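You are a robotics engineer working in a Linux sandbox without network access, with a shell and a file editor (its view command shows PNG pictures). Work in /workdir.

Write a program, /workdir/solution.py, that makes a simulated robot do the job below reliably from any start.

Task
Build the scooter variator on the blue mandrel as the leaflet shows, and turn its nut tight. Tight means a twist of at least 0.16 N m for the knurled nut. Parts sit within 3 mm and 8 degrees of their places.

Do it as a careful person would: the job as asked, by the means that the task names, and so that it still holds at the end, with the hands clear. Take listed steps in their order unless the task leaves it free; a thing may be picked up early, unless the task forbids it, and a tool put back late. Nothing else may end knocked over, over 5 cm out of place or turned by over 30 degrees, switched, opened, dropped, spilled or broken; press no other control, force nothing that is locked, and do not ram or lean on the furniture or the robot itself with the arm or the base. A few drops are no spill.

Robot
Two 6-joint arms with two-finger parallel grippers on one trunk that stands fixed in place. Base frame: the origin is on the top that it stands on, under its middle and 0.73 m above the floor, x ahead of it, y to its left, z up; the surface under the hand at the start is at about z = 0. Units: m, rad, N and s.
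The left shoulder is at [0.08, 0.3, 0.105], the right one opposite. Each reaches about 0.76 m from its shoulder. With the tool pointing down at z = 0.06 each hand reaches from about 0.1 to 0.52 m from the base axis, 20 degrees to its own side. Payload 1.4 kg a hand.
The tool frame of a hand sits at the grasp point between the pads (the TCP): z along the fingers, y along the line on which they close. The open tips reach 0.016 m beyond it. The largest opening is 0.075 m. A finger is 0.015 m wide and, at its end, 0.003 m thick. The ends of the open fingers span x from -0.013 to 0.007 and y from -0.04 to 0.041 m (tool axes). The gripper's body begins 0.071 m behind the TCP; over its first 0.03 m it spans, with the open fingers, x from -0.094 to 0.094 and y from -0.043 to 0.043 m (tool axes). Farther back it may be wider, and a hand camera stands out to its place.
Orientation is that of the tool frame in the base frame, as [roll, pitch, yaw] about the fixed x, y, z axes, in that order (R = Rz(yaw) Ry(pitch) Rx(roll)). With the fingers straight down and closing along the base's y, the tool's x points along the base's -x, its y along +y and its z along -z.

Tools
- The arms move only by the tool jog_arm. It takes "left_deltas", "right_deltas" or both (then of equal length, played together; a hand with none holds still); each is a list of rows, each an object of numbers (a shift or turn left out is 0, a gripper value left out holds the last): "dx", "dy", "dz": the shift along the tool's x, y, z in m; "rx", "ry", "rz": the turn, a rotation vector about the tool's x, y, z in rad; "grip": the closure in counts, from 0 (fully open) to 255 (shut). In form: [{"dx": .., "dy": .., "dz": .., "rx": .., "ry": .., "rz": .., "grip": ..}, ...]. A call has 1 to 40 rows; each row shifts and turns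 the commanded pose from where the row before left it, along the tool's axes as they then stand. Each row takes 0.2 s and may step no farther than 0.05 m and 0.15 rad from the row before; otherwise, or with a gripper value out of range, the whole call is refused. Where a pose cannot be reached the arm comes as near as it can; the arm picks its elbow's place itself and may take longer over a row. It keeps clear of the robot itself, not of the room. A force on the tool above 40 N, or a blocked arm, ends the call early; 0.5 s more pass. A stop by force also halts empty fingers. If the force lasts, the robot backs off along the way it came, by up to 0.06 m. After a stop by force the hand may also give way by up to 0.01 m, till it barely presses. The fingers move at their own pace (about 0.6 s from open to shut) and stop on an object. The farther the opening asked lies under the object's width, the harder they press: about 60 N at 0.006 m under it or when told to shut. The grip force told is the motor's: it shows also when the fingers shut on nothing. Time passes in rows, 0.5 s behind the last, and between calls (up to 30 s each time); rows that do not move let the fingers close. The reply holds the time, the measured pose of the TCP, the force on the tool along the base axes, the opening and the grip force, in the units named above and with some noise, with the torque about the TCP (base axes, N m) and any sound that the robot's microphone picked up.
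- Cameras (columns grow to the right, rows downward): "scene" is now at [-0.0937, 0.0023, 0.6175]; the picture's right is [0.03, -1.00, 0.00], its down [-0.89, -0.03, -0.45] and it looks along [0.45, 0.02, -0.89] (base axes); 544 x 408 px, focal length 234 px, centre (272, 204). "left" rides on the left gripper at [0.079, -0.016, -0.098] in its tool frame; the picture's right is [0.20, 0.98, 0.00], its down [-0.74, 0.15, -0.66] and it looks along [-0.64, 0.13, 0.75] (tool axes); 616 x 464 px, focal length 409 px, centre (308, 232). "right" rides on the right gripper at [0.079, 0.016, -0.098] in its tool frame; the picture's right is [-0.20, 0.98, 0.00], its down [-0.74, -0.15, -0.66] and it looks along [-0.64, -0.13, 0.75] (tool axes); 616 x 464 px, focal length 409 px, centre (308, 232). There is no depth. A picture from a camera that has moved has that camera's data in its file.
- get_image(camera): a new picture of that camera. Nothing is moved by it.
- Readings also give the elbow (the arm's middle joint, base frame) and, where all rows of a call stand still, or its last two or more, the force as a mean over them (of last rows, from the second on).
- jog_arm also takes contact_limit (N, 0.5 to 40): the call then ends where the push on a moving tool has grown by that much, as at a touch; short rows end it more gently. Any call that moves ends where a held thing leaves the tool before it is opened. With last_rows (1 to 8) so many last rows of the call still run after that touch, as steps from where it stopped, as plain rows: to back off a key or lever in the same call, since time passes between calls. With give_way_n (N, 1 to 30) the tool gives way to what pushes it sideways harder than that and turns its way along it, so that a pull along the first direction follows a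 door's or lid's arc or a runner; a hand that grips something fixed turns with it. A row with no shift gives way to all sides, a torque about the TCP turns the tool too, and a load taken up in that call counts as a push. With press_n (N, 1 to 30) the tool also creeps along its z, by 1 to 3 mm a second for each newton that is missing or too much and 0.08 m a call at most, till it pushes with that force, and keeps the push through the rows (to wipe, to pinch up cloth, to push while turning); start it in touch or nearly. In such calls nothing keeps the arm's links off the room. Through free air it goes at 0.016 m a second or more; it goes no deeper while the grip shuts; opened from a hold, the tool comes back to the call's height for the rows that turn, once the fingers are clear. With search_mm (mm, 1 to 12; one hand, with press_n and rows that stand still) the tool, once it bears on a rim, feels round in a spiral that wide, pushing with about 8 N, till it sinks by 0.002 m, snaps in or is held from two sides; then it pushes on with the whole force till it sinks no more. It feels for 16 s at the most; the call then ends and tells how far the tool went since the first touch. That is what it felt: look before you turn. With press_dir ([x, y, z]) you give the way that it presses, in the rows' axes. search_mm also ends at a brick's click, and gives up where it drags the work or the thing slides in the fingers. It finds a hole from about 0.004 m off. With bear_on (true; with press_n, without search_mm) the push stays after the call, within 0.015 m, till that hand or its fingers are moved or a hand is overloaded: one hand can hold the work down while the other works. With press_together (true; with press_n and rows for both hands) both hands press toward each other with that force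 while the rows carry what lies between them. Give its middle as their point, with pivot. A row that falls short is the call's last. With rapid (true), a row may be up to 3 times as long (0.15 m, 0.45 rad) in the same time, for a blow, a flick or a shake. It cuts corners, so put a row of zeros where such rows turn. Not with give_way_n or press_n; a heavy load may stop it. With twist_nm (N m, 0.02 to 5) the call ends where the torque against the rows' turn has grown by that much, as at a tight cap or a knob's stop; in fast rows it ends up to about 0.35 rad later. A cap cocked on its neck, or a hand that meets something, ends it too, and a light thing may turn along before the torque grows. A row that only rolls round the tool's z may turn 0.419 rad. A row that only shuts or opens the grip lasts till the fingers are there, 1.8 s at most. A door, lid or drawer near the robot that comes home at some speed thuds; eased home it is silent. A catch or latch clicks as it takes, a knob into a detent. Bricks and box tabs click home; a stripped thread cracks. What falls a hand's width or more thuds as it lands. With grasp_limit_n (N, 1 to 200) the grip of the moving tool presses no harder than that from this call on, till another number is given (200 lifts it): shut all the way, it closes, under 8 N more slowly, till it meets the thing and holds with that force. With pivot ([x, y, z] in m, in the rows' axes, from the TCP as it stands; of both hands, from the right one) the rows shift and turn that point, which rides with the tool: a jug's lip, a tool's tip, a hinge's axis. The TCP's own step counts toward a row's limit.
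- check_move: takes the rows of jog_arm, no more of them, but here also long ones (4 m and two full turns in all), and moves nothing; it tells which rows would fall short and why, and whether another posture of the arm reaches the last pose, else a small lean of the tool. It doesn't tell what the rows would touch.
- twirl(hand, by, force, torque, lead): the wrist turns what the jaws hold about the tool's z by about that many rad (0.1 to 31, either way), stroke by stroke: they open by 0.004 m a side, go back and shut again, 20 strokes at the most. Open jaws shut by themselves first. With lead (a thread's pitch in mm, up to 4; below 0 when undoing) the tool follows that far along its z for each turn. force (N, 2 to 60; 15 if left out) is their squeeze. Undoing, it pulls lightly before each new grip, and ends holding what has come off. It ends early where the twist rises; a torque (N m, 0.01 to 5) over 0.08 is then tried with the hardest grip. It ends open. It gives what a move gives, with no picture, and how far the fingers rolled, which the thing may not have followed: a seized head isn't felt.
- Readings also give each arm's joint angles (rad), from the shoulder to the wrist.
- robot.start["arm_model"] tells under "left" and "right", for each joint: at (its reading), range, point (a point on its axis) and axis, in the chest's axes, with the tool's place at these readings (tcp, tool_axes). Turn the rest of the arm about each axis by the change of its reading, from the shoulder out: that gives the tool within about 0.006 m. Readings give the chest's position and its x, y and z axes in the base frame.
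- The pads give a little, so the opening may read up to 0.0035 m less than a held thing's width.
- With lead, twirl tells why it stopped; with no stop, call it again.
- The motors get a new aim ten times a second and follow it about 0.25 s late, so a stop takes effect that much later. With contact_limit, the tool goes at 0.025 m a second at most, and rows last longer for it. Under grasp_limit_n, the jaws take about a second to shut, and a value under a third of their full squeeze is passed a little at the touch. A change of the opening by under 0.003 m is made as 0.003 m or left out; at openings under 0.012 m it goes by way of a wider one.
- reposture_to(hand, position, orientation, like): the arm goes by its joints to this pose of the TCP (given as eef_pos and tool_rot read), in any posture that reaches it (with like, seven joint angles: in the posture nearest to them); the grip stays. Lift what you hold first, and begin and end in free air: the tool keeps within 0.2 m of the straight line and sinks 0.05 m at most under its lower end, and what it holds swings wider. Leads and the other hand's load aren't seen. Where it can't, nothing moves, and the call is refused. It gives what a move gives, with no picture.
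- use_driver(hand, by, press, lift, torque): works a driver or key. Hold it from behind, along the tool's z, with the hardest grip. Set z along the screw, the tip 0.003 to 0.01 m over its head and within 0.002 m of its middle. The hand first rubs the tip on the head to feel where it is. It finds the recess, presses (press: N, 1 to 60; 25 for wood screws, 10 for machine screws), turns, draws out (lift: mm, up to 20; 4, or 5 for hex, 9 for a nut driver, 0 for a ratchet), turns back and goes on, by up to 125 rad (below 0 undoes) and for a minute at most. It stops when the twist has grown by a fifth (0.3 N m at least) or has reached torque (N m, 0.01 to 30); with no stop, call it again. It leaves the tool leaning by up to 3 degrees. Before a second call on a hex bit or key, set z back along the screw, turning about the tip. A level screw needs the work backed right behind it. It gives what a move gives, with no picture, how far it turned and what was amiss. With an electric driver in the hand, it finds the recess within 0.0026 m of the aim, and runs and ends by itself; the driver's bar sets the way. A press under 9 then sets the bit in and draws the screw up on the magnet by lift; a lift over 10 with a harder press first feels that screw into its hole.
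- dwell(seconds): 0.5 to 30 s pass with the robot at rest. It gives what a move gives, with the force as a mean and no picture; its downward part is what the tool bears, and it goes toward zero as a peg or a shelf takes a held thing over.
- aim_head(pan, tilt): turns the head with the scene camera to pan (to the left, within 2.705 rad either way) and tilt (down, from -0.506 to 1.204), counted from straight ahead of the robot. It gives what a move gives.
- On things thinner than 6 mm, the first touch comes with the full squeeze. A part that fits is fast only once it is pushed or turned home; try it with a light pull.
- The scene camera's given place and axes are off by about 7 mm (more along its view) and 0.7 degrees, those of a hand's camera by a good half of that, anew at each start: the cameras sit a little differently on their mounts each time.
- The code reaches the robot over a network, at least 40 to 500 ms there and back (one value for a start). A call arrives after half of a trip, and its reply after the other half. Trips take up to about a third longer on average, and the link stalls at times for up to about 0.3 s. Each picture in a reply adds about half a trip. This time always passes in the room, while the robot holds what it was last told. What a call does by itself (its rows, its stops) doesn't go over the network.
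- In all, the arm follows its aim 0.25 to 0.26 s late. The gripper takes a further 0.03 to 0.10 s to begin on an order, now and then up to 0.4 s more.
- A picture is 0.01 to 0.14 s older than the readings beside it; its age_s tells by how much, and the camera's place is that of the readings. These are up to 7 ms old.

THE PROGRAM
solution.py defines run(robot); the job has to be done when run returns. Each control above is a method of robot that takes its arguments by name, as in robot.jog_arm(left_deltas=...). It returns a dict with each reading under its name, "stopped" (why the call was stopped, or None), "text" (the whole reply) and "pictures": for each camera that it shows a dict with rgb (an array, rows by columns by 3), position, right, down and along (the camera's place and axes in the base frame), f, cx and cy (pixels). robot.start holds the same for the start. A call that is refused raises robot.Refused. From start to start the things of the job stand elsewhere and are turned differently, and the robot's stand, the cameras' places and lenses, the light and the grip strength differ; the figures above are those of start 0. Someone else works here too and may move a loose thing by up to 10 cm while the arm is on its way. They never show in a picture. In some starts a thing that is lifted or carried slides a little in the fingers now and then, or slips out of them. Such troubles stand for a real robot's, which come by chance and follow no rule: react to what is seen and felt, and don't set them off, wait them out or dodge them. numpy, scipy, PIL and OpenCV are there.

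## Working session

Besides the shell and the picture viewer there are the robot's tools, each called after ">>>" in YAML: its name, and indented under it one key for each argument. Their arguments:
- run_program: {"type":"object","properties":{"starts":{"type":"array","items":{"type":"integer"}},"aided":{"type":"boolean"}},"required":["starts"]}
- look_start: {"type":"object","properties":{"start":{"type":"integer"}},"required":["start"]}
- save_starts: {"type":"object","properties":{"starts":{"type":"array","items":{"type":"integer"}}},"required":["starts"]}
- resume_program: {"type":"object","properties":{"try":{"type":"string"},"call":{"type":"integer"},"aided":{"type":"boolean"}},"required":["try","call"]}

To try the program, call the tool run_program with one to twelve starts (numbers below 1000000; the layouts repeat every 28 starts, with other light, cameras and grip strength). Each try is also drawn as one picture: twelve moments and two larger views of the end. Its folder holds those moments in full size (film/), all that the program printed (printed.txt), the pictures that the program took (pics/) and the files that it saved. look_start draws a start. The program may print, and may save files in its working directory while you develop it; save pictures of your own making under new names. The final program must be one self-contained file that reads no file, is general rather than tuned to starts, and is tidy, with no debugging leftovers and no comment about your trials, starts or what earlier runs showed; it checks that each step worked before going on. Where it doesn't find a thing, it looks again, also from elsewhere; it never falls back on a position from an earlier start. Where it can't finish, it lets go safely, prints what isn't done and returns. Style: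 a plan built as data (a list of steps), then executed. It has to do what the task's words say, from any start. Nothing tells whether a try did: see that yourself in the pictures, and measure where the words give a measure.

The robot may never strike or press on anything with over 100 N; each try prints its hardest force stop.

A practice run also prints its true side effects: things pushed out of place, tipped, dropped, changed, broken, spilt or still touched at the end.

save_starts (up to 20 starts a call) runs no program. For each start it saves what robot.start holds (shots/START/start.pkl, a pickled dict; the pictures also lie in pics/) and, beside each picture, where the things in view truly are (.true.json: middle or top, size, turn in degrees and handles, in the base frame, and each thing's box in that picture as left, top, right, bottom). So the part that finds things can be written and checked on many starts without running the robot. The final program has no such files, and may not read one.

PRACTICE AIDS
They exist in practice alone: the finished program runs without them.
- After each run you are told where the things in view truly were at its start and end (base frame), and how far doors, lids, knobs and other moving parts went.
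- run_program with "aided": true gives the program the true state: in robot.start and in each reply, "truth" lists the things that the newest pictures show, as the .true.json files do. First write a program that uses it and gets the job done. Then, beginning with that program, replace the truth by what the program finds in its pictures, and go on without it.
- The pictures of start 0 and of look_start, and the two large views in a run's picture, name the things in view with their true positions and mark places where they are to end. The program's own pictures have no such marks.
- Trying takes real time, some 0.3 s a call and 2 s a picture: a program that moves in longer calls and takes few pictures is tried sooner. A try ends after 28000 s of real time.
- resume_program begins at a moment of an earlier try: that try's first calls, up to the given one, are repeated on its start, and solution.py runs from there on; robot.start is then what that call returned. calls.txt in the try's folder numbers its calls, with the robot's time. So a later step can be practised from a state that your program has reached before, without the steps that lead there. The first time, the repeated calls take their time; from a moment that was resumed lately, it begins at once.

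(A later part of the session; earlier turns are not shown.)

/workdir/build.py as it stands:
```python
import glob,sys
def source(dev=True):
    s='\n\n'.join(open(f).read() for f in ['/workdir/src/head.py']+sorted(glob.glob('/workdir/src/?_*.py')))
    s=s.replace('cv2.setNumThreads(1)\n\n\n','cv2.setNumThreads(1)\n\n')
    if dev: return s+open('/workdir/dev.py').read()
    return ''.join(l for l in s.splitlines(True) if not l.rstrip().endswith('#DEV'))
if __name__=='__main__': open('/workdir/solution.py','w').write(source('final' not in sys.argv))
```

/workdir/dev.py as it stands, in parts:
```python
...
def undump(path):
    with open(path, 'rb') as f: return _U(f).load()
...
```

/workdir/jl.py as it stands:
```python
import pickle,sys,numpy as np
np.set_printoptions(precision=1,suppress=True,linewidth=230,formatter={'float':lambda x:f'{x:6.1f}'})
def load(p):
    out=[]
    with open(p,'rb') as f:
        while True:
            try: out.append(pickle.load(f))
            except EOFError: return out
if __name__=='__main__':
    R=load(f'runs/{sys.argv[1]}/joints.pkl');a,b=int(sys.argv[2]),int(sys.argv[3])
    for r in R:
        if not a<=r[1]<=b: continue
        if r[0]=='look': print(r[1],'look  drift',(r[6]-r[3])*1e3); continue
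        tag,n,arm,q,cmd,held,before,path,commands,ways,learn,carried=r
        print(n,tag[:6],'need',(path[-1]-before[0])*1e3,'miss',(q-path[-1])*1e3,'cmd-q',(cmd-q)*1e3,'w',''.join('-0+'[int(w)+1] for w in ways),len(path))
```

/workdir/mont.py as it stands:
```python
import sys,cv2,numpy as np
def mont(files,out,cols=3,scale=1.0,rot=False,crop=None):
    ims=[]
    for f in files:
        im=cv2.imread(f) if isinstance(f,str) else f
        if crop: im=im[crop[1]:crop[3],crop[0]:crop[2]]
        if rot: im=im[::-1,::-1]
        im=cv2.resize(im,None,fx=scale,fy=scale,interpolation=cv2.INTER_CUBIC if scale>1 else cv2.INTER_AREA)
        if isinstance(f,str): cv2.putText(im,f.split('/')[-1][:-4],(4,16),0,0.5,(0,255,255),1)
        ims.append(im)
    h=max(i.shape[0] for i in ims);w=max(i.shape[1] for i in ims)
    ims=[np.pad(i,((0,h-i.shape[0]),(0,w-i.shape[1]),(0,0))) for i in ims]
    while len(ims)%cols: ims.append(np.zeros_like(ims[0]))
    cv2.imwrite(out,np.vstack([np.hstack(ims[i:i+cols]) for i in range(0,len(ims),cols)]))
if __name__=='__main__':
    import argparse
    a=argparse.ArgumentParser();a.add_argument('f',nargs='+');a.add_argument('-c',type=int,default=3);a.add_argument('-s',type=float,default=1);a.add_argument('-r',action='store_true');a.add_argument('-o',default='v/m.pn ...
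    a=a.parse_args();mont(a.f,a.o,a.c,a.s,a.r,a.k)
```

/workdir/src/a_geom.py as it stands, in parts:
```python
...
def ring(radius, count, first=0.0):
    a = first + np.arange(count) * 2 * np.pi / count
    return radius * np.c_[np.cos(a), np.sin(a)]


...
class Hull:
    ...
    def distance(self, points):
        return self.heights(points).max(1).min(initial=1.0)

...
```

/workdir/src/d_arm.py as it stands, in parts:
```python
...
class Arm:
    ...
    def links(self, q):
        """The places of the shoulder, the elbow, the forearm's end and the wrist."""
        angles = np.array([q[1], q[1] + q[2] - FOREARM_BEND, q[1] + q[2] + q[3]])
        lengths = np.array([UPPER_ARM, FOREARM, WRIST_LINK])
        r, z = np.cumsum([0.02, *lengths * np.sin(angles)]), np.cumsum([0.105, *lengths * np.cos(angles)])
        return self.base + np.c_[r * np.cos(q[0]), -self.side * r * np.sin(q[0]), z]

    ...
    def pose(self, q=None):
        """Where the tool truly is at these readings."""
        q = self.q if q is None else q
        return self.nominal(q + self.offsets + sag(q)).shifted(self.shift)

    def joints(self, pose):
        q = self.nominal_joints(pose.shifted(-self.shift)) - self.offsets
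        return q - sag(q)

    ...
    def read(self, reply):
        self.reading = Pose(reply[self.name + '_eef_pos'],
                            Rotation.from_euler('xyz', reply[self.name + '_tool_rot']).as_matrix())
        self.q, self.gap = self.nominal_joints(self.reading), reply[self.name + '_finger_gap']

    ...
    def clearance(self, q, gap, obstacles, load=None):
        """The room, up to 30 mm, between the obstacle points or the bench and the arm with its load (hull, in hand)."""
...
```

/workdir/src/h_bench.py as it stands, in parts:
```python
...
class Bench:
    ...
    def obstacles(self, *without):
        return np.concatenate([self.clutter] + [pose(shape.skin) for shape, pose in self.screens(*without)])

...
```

View /workdir/runs/014_start0/film.png

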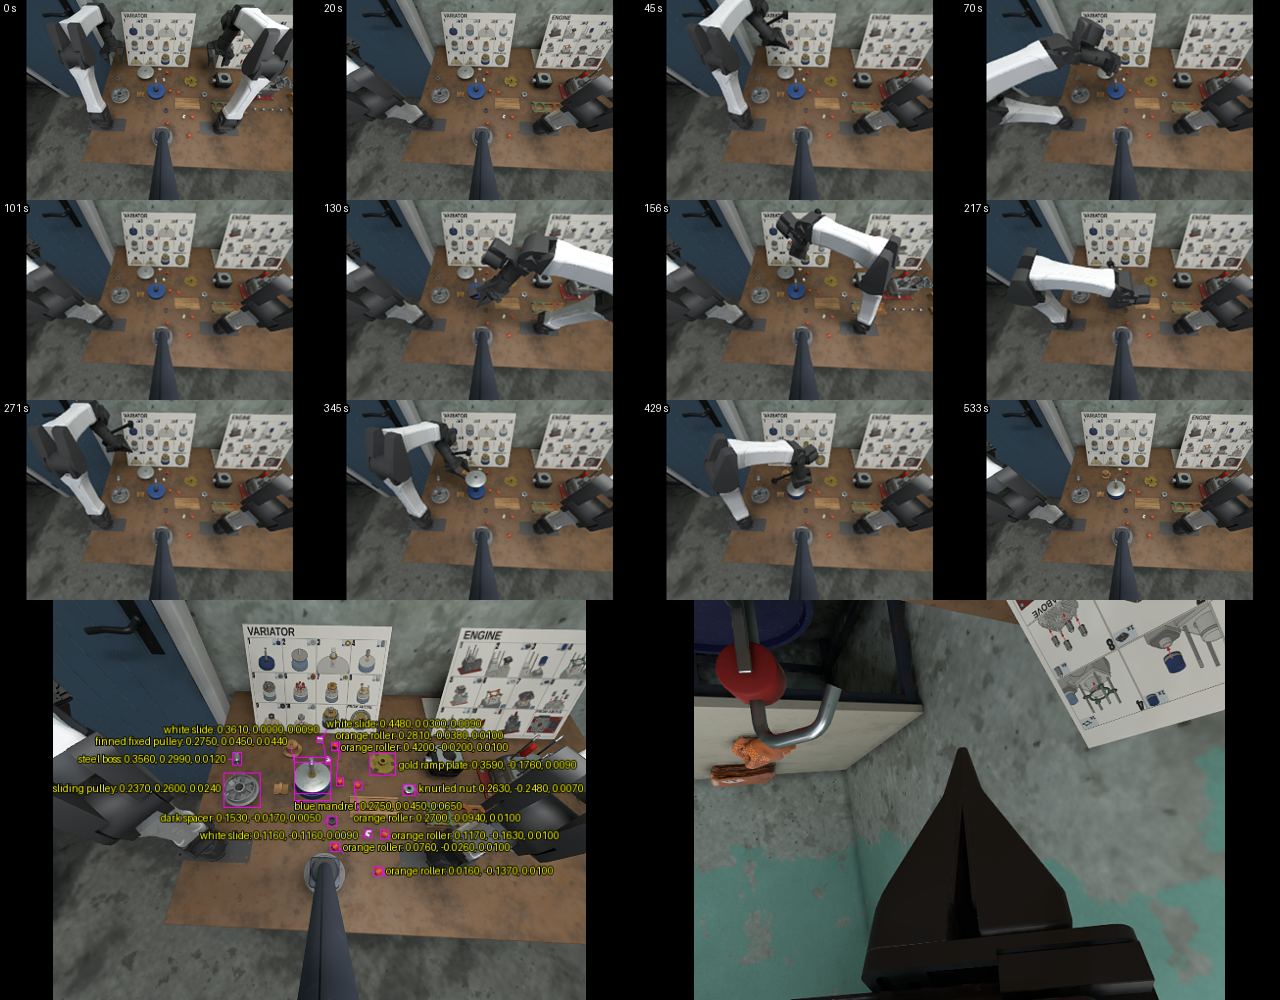

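```bash
cd /workdir && cat > s5.py <<'E'
exec(open('off.py').read())
from jl import load
job=undump('runs/014_start0/job1_call110.pkl');arm=job.left
R={r[1]:r for r in load(f'runs/014_start0/joints.pkl')}
boss,=job.bench.all(BOSS)
for n in(122,128,135,137,139):
    q=R[n][3];t=arm.pose(q)
    top=boss.pose(np.c_[ring(.012,8),np.full(8,.034)])
    loc=t.inv()(top)
    print(n,t.p*1e3,'up in tool',t.R[2].round(2).tolist(),'boss top',loc.mean(0)*1e3,[round(h.distance(loc)*1e3,1) for h in HAND],round(arm.clearance(q,.0565,job.bench.obstacles())*1e3,1))
    print('   links',arm.links(q)[2:]*1e3, 'lowest',[(t(h.corners)[t(h.corners)[:,2].argmin()]*1e3) for h in HAND])
print(boss.pose.p)
E
python s5.py; cat runs/014_start0/pics/000_left.json | cut -c1-600
```

```text
122 [ 394.2  196.1   36.5] up in tool [0.52, -0.01, -0.85] boss top [ -90.3   30.9  -51.1] [np.float64(13.8), np.float64(42.8), np.float64(65.2)] 10.1
   links [[ 351.9  314.5  233.1]
 [ 362.7  315.1  159.9]] lowest [array([ 329.8,  304.3,   48.1]), array([ 374.2,  316.3,   79.6]), array([ 352.3,  250.6,  107.2])]
128 [ 393.1  194.4   36.8] up in tool [0.52, 0.0, -0.85] boss top [ -91.6   30.1  -51.6] [np.float64(13.2), np.float64(42.2), np.float64(66.5)] 9.5
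   links [[ 353.4  313.6  233.0]
 [ 363.4  314.1  159.7]] lowest [array([ 420.3,  317.3,   48.2]), array([ 374.2,  314.9,   79.4]), array([ 415.4,  259.4,  107.4])]
135 [ 391.7  194.3   37.4] up in tool [0.52, -0.02, -0.85] boss top [ -91.2   29.6  -51.6] [np.float64(13.3), np.float64(42.3), np.float64(66.1)] 9.6
   links [[ 349.4  313.4  233.4]
 [ 360.6  313.9  160.2]] lowest [array([ 328.7,  303.4,   48.0]), array([ 372.9,  314.9,   79.9]), array([ 349.8,  249.5,  107.4])]
137 [ 386.5  176.9   20.9] up in tool [0.5, 0.04, -0.87] boss top [ -99.5   21.1  -70.2] [np.float64(3.5), np.float64(26.0), np.float64(74.3)] -1.7
   links [[ 351.5  293.7  220.5]
 [ 361.5  293.5  147.2]] lowest [array([ 414.1,  299.6,   34.0]), array([ 369.3,  296.5,   67.0]), array([ 411.5,  240.4,   92.0])]
139 [ 387.8  175.6   22.9] up in tool [0.51, 0.01, -0.86] boss top [-100.2   24.4  -70.8] [np.float64(3.8), np.float64(28.2), np.float64(75.0)] -1.6
   links [[ 349.8  293.7  220.9]
 [ 361.4  293.5  147.8]] lowest [array([ 417.4,  297.8,   35.9]), array([ 371.5,  295.8,   67.4]), array([ 411.9,  239.1,   94.3])]
[   0.3    0.3   -0.0]
{"position": [0.322, 0.2758, 0.2122], "right": [-0.212, 0.977, -0.0208], "down": [0.7356, 0.1736, 0.6548], "along": [0.6434, 0.1236, -0.7556], "f": 409.3, "cx": 308.0, "cy": 232.0, "age_s": 0.094}
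```

```bash
cd /workdir && cat > s5.py <<'E'
exec(open('off.py').read())
from jl import load
X,Z=np.meshgrid(np.arange(-110,-39,10),np.arange(-80,-29,10))
best=np.full(X.shape,1e9)
for k in (0,2,5,9,13,17,22,27):
    arms=undump(f'cache/{k}.pkl')[0]
    for r in load(f'runs/014_start{k}/joints.pkl'):
        if r[1]<100: continue
        t=arms[r[2]!='left'].pose(r[3])
        if t.p[2]>.06: continue
        h=np.maximum(*[t(np.dstack([X,y+0*X,Z])*MM)[...,2]*1e3 for y in(-25,25)])
        best=np.minimum(best,h)
print(X[0]);print(np.c_[Z[:,0],best])
E
python s5.py; ls runs/014_start0/film; python mont.py runs/014_start0/film/09_345s.png runs/014_start0/film/10_429s.png -c 2 -s 1.5
```

```text
[-110 -100  -90  -80  -70  -60  -50  -40]
[[ -80.0   11.6   18.4   25.3   32.1   39.0   45.8   52.6   59.5]
 [ -70.0    4.3   11.1   18.0   24.8   31.7   38.5   45.3   52.2]
 [ -60.0   -3.0    3.9   10.7   17.5   24.4   31.2   38.1   44.9]
 [ -50.0  -10.3   -3.4    3.4   10.2   17.1   23.9   30.8   37.6]
 [ -40.0  -17.6  -10.7   -3.9    2.9    9.8   16.6   23.5   30.3]
 [ -30.0  -24.9  -18.0  -11.2   -4.3    2.5    9.3   16.2   23.0]]
00_0s.png
01_20s.png
02_45s.png
03_70s.png
04_101s.png
05_130s.png
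06_156s.png
07_217s.png
08_271s.png
09_345s.png
10_429s.png
11_533s.png
```

View /workdir/start0/pics/000_left.png

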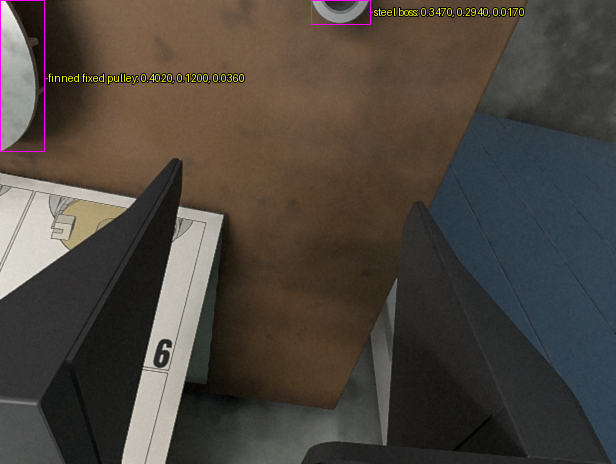

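```bash
cd /workdir && grep -n 'sliding\|TROUBLE' runs/014_start5/notes.txt | head -24 | cut -c1-120; for k in 13 17; do echo "--- $k"; grep -v '  yaw' runs/014_start$k/notes.txt  | cut -c1-140 | grep -B5 'TROUBLE \(some\|the left\|the slidi\|the roller\)' | head -64; done
```

```text
6:[116 155] stock sliding pulley [202.8 329.3   0.8] 0.58 False
82:[319 497] TROUBLE not found: sliding pulley
87:[425 648] stock sliding pulley [203.4 329.6   0.1] 0.6 False
162:[628 990] TROUBLE not found: sliding pulley, roller
167:[731 1138] stock sliding pulley [202.8 328.9   0.4] 0.6 False
242:[934 1482] TROUBLE not found: sliding pulley
247:[1040 1634] stock sliding pulley [203.1 329.1   0.4] 0.6 False
322:[1243 1971] TROUBLE not found: sliding pulley
326:[1349 2123] stock sliding pulley [203.6 328.9   0. ] 0.61 True
343:[1349 2123] review sliding pulley 0.6 [0.4 0.2 1.4]
391:[1399 2242] TROUBLE the fixed pulley does not go down the shaft
471:[1500 2397] ===== 4 put on the sliding pulley
472:[1500 2397] plan sliding pulley 0 0.43 0.0 [-0.3 -0.4  2.5  1.1  1.2 -1.6] [ 0.6  0.1  1.8  0.9  1.5 -0.2]
474:[1515 2416] part sliding pulley 0.57 895 [-0.9 -1.  -0.7  0.2  0.6  0.2]
479:[1519 2422] hold sliding pulley 0.58 811 [ 0.   0.2  0.1  0.5 -0.   0.2]
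481:[1526 2433] hold sliding pulley 0.57 809 [ 0.  -0.  -0.   0.1  0.1  0.1]
484:[1531 2439] hold sliding pulley 0.57 810 [ 0.  0. -0. -0.  0. -0.]
496:[1542 2454] seated sliding pulley 0.57 768 [ 0.   0.   0.  -0.1  0.1  0. ]
540:[1596 2536] TROUBLE the roller is not in its place
650:[1755 2774]   yaw sliding pulley 0.55 [-0.6]
660:[1765 2790] TROUBLE the slide is not in its place
665:[1783 2826] TROUBLE the slide is not in its place
670:[1800 2860] TROUBLE the slide is not in its place
675:[1817 2894] TROUBLE the slide is not in its place
--- 13
[220 350]    truth [-0.  -1.8  0.3] tilt 0 0.9 yaw 39.0 -30.0
[221 353] ===== 4 put on the sliding pulley
[221 353] plan sliding pulley 0 0.37 0.0 [-0.4 -0.4  2.5  1.1  1.9  1.6] [0.5 0.  1.9 0.8 1.5 0. ]
[226 359] stack  0.57 450 [ 0.4  0.9  0.1 -0.3  0.5 -0. ]
[231 368] part sliding pulley 0.06 892 [ 3.6 13.7 -0.1 -0.  -0.  -3.2]
[231 368] TROUBLE the sliding pulley is not in its place
--
[283 449] at grip [ 1.  -0.2  0.9 -0.8 -0.4 -2.7]
[283 449] at grip [ 1.  -0.2  0.9 -0.8 -0.4 -2.7]
[284 450] gap 14.1 15.0
[286 452] hold roller 0.48 79 [-0.3  0.3  1.6  1.3  0.   1.3]
[286 452]    truth [-0.5 -1.4  0.5] tilt 0 91.1 yaw -102.0 77.2
[289 461] TROUBLE the left arm stopped: out of reach
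--
[432 690] stage roller right 0 0.01 0.0 [493.6 -95.3   8.4] [140. -16.  24.]
[440 710] part roller 0.52 254 [-0.7  0.8 -0.5 -0.8 -0.3 -1.5]
[440 710]    truth [-1.   0.6 -2. ] tilt 0 89.1 yaw 25.0 22.3
[441 712] at grip [-1.9 -2.2 -4.2 -8.4 10.6  1.4]
[443 715] at grip [-0.6 -3.5 -3.9 -2.4 10.7 -1.5]
[443 715] TROUBLE something is in the way at the roller
--
[535 864] stack  0.46 1843 [ 0.3  1.1  0.  -0.1  0.3  0. ]
[545 879] part ramp plate 0.67 374 [-0.8 -3.  -0.4 -0.2  0.7 -0.1]
[545 879]    truth [-1.5 -2.7 -1.3] tilt 0 0.7 yaw 176.0 86.2
[546 881] at grip [-0.9  0.1 -6.   0.9 12.4 -0.1]
[548 884] at grip [-1.5  0.6 -5.3  2.8 10.4 -1.4]
[548 884] TROUBLE something is in the way at the ramp plate
--- 17
[347 628]    truth [-2.5 -2.7  1.1] tilt 0 90.5 yaw 99.0 98.5
[349 630] part roller 0.44 254 [-0.2 -0.6 -0.5  0.  -0.2 -0.5]
[349 630]    truth [-2.7 -3.3  0.6] tilt 0 90.4 yaw 99.0 98.0
[350 632] at grip [-1.4  1.9 -5.2  5.7  7.2  4. ]
[352 636] at grip [-2.5  2.7 -4.4  5.5  8.4  3.9]
[352 636] TROUBLE something is in the way at the roller
--
[398 727] plan roller 1 0.83 0.003 [ 0.7  0.8  1.2  0.7  1.  -0.8] [0.5 0.1 1.8 1.  1.6 0.5]
[408 750] part roller 0.37 233 [ 0.2  6.8  2.  -0.  -0.6 10.2]
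[408 750]    truth [-3.2  7.3  6.3] tilt 0 89.4 yaw 83.0 93.6
[415 762] part roller 0.31 253 [-3.5  3.5  0.4 -0.   0.4 -0.4]
[415 762]    truth [-6.7 10.8  6.7] tilt 0 89.8 yaw 83.0 93.2
[415 762] TROUBLE the roller is not in its place
--
[441 829]    truth [-2.7 -5.2  1.9] tilt 0 90.3 yaw 83.0 81.8
[448 840] part roller 0.5 250 [-0.6  0.5 -0.   0.1  0.2  0.4]
[448 840]    truth [-3.2 -4.7  1.8] tilt 0 90.6 yaw 83.0 82.2
[449 842] at grip [-0.5  1.3  1.6  3.6  4.9  0.2]
[451 846] at grip [-0.7  1.3 -5.2  9.9  5.3  1.9]
[451 846] TROUBLE something is in the way at the roller
--
[485 922]    truth [-4.  -4.9  0.1] tilt 4 90.6 yaw 84.0 82.7
[492 933] part roller 0.49 258 [ 0.2  0.2  0.6 -0.  -0.1  0.2]
[492 933]    truth [-3.8 -4.7  0.7] tilt 4 90.4 yaw 84.0 82.9
[493 936] at grip [-2.8 -0.3 -7.7  5.1  9.9 -2.3]
[495 939] at grip [-1.5  2.1 -9.5  5.2 10.7 -1. ]
[495 939] TROUBLE something is in the way at the roller
--
[617 1180] aim [ 2.2 -0.8  1.2] 1.1
[621 1187] hold roller 0.49 88 [-0.   0.1  0.1  0.2  0.  -0.4]
[621 1187]    truth [ 2.9 -0.1 -0.2] tilt 8 90.9 yaw -178.0 -178.1
[621 1187] stack  0.51 1145 [ 0.9  0.2 -0.6 -0.3  1.1  0.1]
[621 1187] aim [-0.6  0.5 -1.5] 0.8
[621 1187] TROUBLE the roller is held askew
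```

```bash
cd /workdir && sed -n 1,12p runs/014_start5/notes.txt | cut -c1-120; python jl.py 014_start13 538 550 | sed 's/\.[0-9] / /g' | cut -c1-170;  python jl.py 014_start13 286 289 | sed 's/\.[0-9] / /g' | cut -c1-170; grep 'plan roller' runs/014_start13/notes.txt | head -2; python jl.py 014_start17 400 416 | sed 's/\.[0-9] / /g' | cut -c1-170; cd runs; python ../mont.py 014_start13/ov/{0231_part,0440_part,0545_part}.jpg 014_start17/ov/{0349_part,0408_part,0415_part,0448_part,0492_part,0621_stack}.jpg 014_start5/ov/1596_part.jpg -c 5 -s 0.85 -o ../v/m.png
```

```text
[0 0] ===== 0 find the parts
[3 3] fingers left 0.79 [-3.7 -4.3 -0.1]
[9 11] fingers right 0.84 [0.3 0.9 1.2]
[116 155] stock ramp plate [342.2 -52.8   0.1] 0.79 True
[116 155] stock fixed pulley [202.8 328.8   1.6] 0.64 True
[116 155] stock sliding pulley [202.8 329.3   0.8] 0.58 False
[116 155] stock mandrel [325.9  95.   -1.9] 0.58 True
[116 155] stock spacer [477.5 157.6  -2.7] 0.73 True
[116 155] stock shim [205.8 127.4  14.9] 0.72 True
[116 155] stock boss [215.5  36.3  -0.1] 0.65 True
[116 155] stock nut [416.3  95.5  -1.7] 0.65 True
[116 155] stock slide [ 486.3 -170.8   -0.2] 0.52 True
538 travel need [-162  579 -356   -0 -342 -1287.7] miss [   6   -0   -9  -15    0    7.8] cmd-q [ -12   16   -6  -17  -18  -17.5] w -+-0-- 12
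539 settle need [  -6    0    9   15   -0   -7.8] miss [   5    0   -1    0    0    5.3] cmd-q [   3   15   26  -30   18   12.6] w +++-++ 3
540 settle need [  -5    0    0    0   -0   -5.3] miss [   4    0   -1   -4   -1    3.6] cmd-q [   1   14   27  -26   19   12.2] w +000++ 3
541 settle need [  -4   -1    3    3    1   -3.6] miss [   1   -0    8   -7    1   -1.1] cmd-q [   2   16   17  -23   17   15.5] w +++-++ 3
542 settle need [   0    0   -8    7    0    0.0] miss [   0   -1   10   -1    2    1.1] cmd-q [   1   16   11  -25   14   14.4] w 0++-00 3
543 settle need [   0    1  -10    1    0    0.0] miss [   0   -0   18   -8    1   -0.1] cmd-q [   0   16   -0  -18   13   14.4] w 0++-00 3
544 settle need [   0    0  -18    8    0    0.0] miss [  -0   -2    6   -5   -2    0.9] cmd-q [   1   19    6  -17   15   13.6] w 0++-00 3
546 go_str need [   0   32   67  -88  -12    2.1] miss [   1  -12   -2    3    4    0.7] cmd-q [   0   30   13  -24  -21   14.2] w 0++--+ 4
547 settle need [   0   12    2   -3    0    0.0] miss [  -0  -10   -1    3   -1    0.5] cmd-q [   0   27   12  -24  -20   13.7] w 0++-00 3
548 settle need [   0   10    1   -3    0    0.0] miss [  -0   -8   -7    4   -1    0.8] cmd-q [   0   27   18  -25  -19   12.9] w 0++-00 3
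[272 432] plan roller 0 0.68 0.003 [ 1.1 -0.   2.3  0.9  1.6 -0.7] [0.5 0.3 1.6 1.1 1.6 0.5]
[301 477] plan roller 0 0.65 0.003 [-0.5  0.4  1.8  1.1  1.6  0. ] [0.5 0.3 1.6 1.1 1.6 0.5]
401 travel need [ 228  596 -503 -271 -713 -1330.0] miss [   0   -8   -7    4    1    2.3] cmd-q [   4   26   -9  -27  -20  -17.2] w ++---- 17
402 settle need [  -0    8    7   -4   -1   -2.3] miss [   1   -3  -14    8    4    0.4] cmd-q [   2   21   31  -30    6    6.9] w +++-++ 3
403 settle need [   0    3   14   -8    0    0.0] miss [  -0    1    7   -3   -0   -0.1] cmd-q [   3   17   14  -22    7    7.0] w 0++-00 3
404 settle need [   0   -1   -7    3    0    0.0] miss [   0    0   -9    4    1    3.6] cmd-q [   2   18   28  -29    6    3.4] w 0++-00 3
405 settle need [   0   -0    9   -4    0    0.0] miss [   0    0    1    6   -0   -0.9] cmd-q [   2   18   21  -33    6    4.2] w 0++-00 3
406 settle need [   0   -0   -1   -6    0    0.0] miss [   0    1   24  -14   -0    1.4] cmd-q [   2   17   -2  -14    7    2.8] w 0++-00 3
407 settle need [   0   -1  -24   14    0    0.0] miss [  -0    2  -33   11   -0   -1.2] cmd-q [   2   14   51  -35    7    4.0] w 0++-00 3
409 settle need [  11 -109  221 -189   96  182.4] miss [  -7   -5   -2    6   -7   -6.5] cmd-q [  10   22   24  -34   16   13.7] w +++-++ 3
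410 settle need [   7    5    2   -6    7    6.5] miss [   1   -5    7   -1    0    1.1] cmd-q [   5   23   15  -29   12    8.7] w +++-++ 3
411 settle need [   0    5   -7    1    0    0.0] miss [   0   -5    4  -12    3   -0.6] cmd-q [   4   26   15  -18    9    9.3] w 0++-00 3
412 settle need [   0    5   -4   12    0    0.0] miss [   0    0  -13    3    0    1.6] cmd-q [   3   22   32  -29    8    7.7] w 0++-00 3
413 settle need [   0   -0   13   -3    0    0.0] miss [   0    1   -8    0   -0    3.7] cmd-q [   3   21   31  -27    8    4.1] w 0++-00 3
414 settle need [  -3   -1    8   -0   -3   -5.7] miss [   3    1   -0    5    5    3.0] cmd-q [   2   20   27  -32    7    6.3] w +++-++ 3
```

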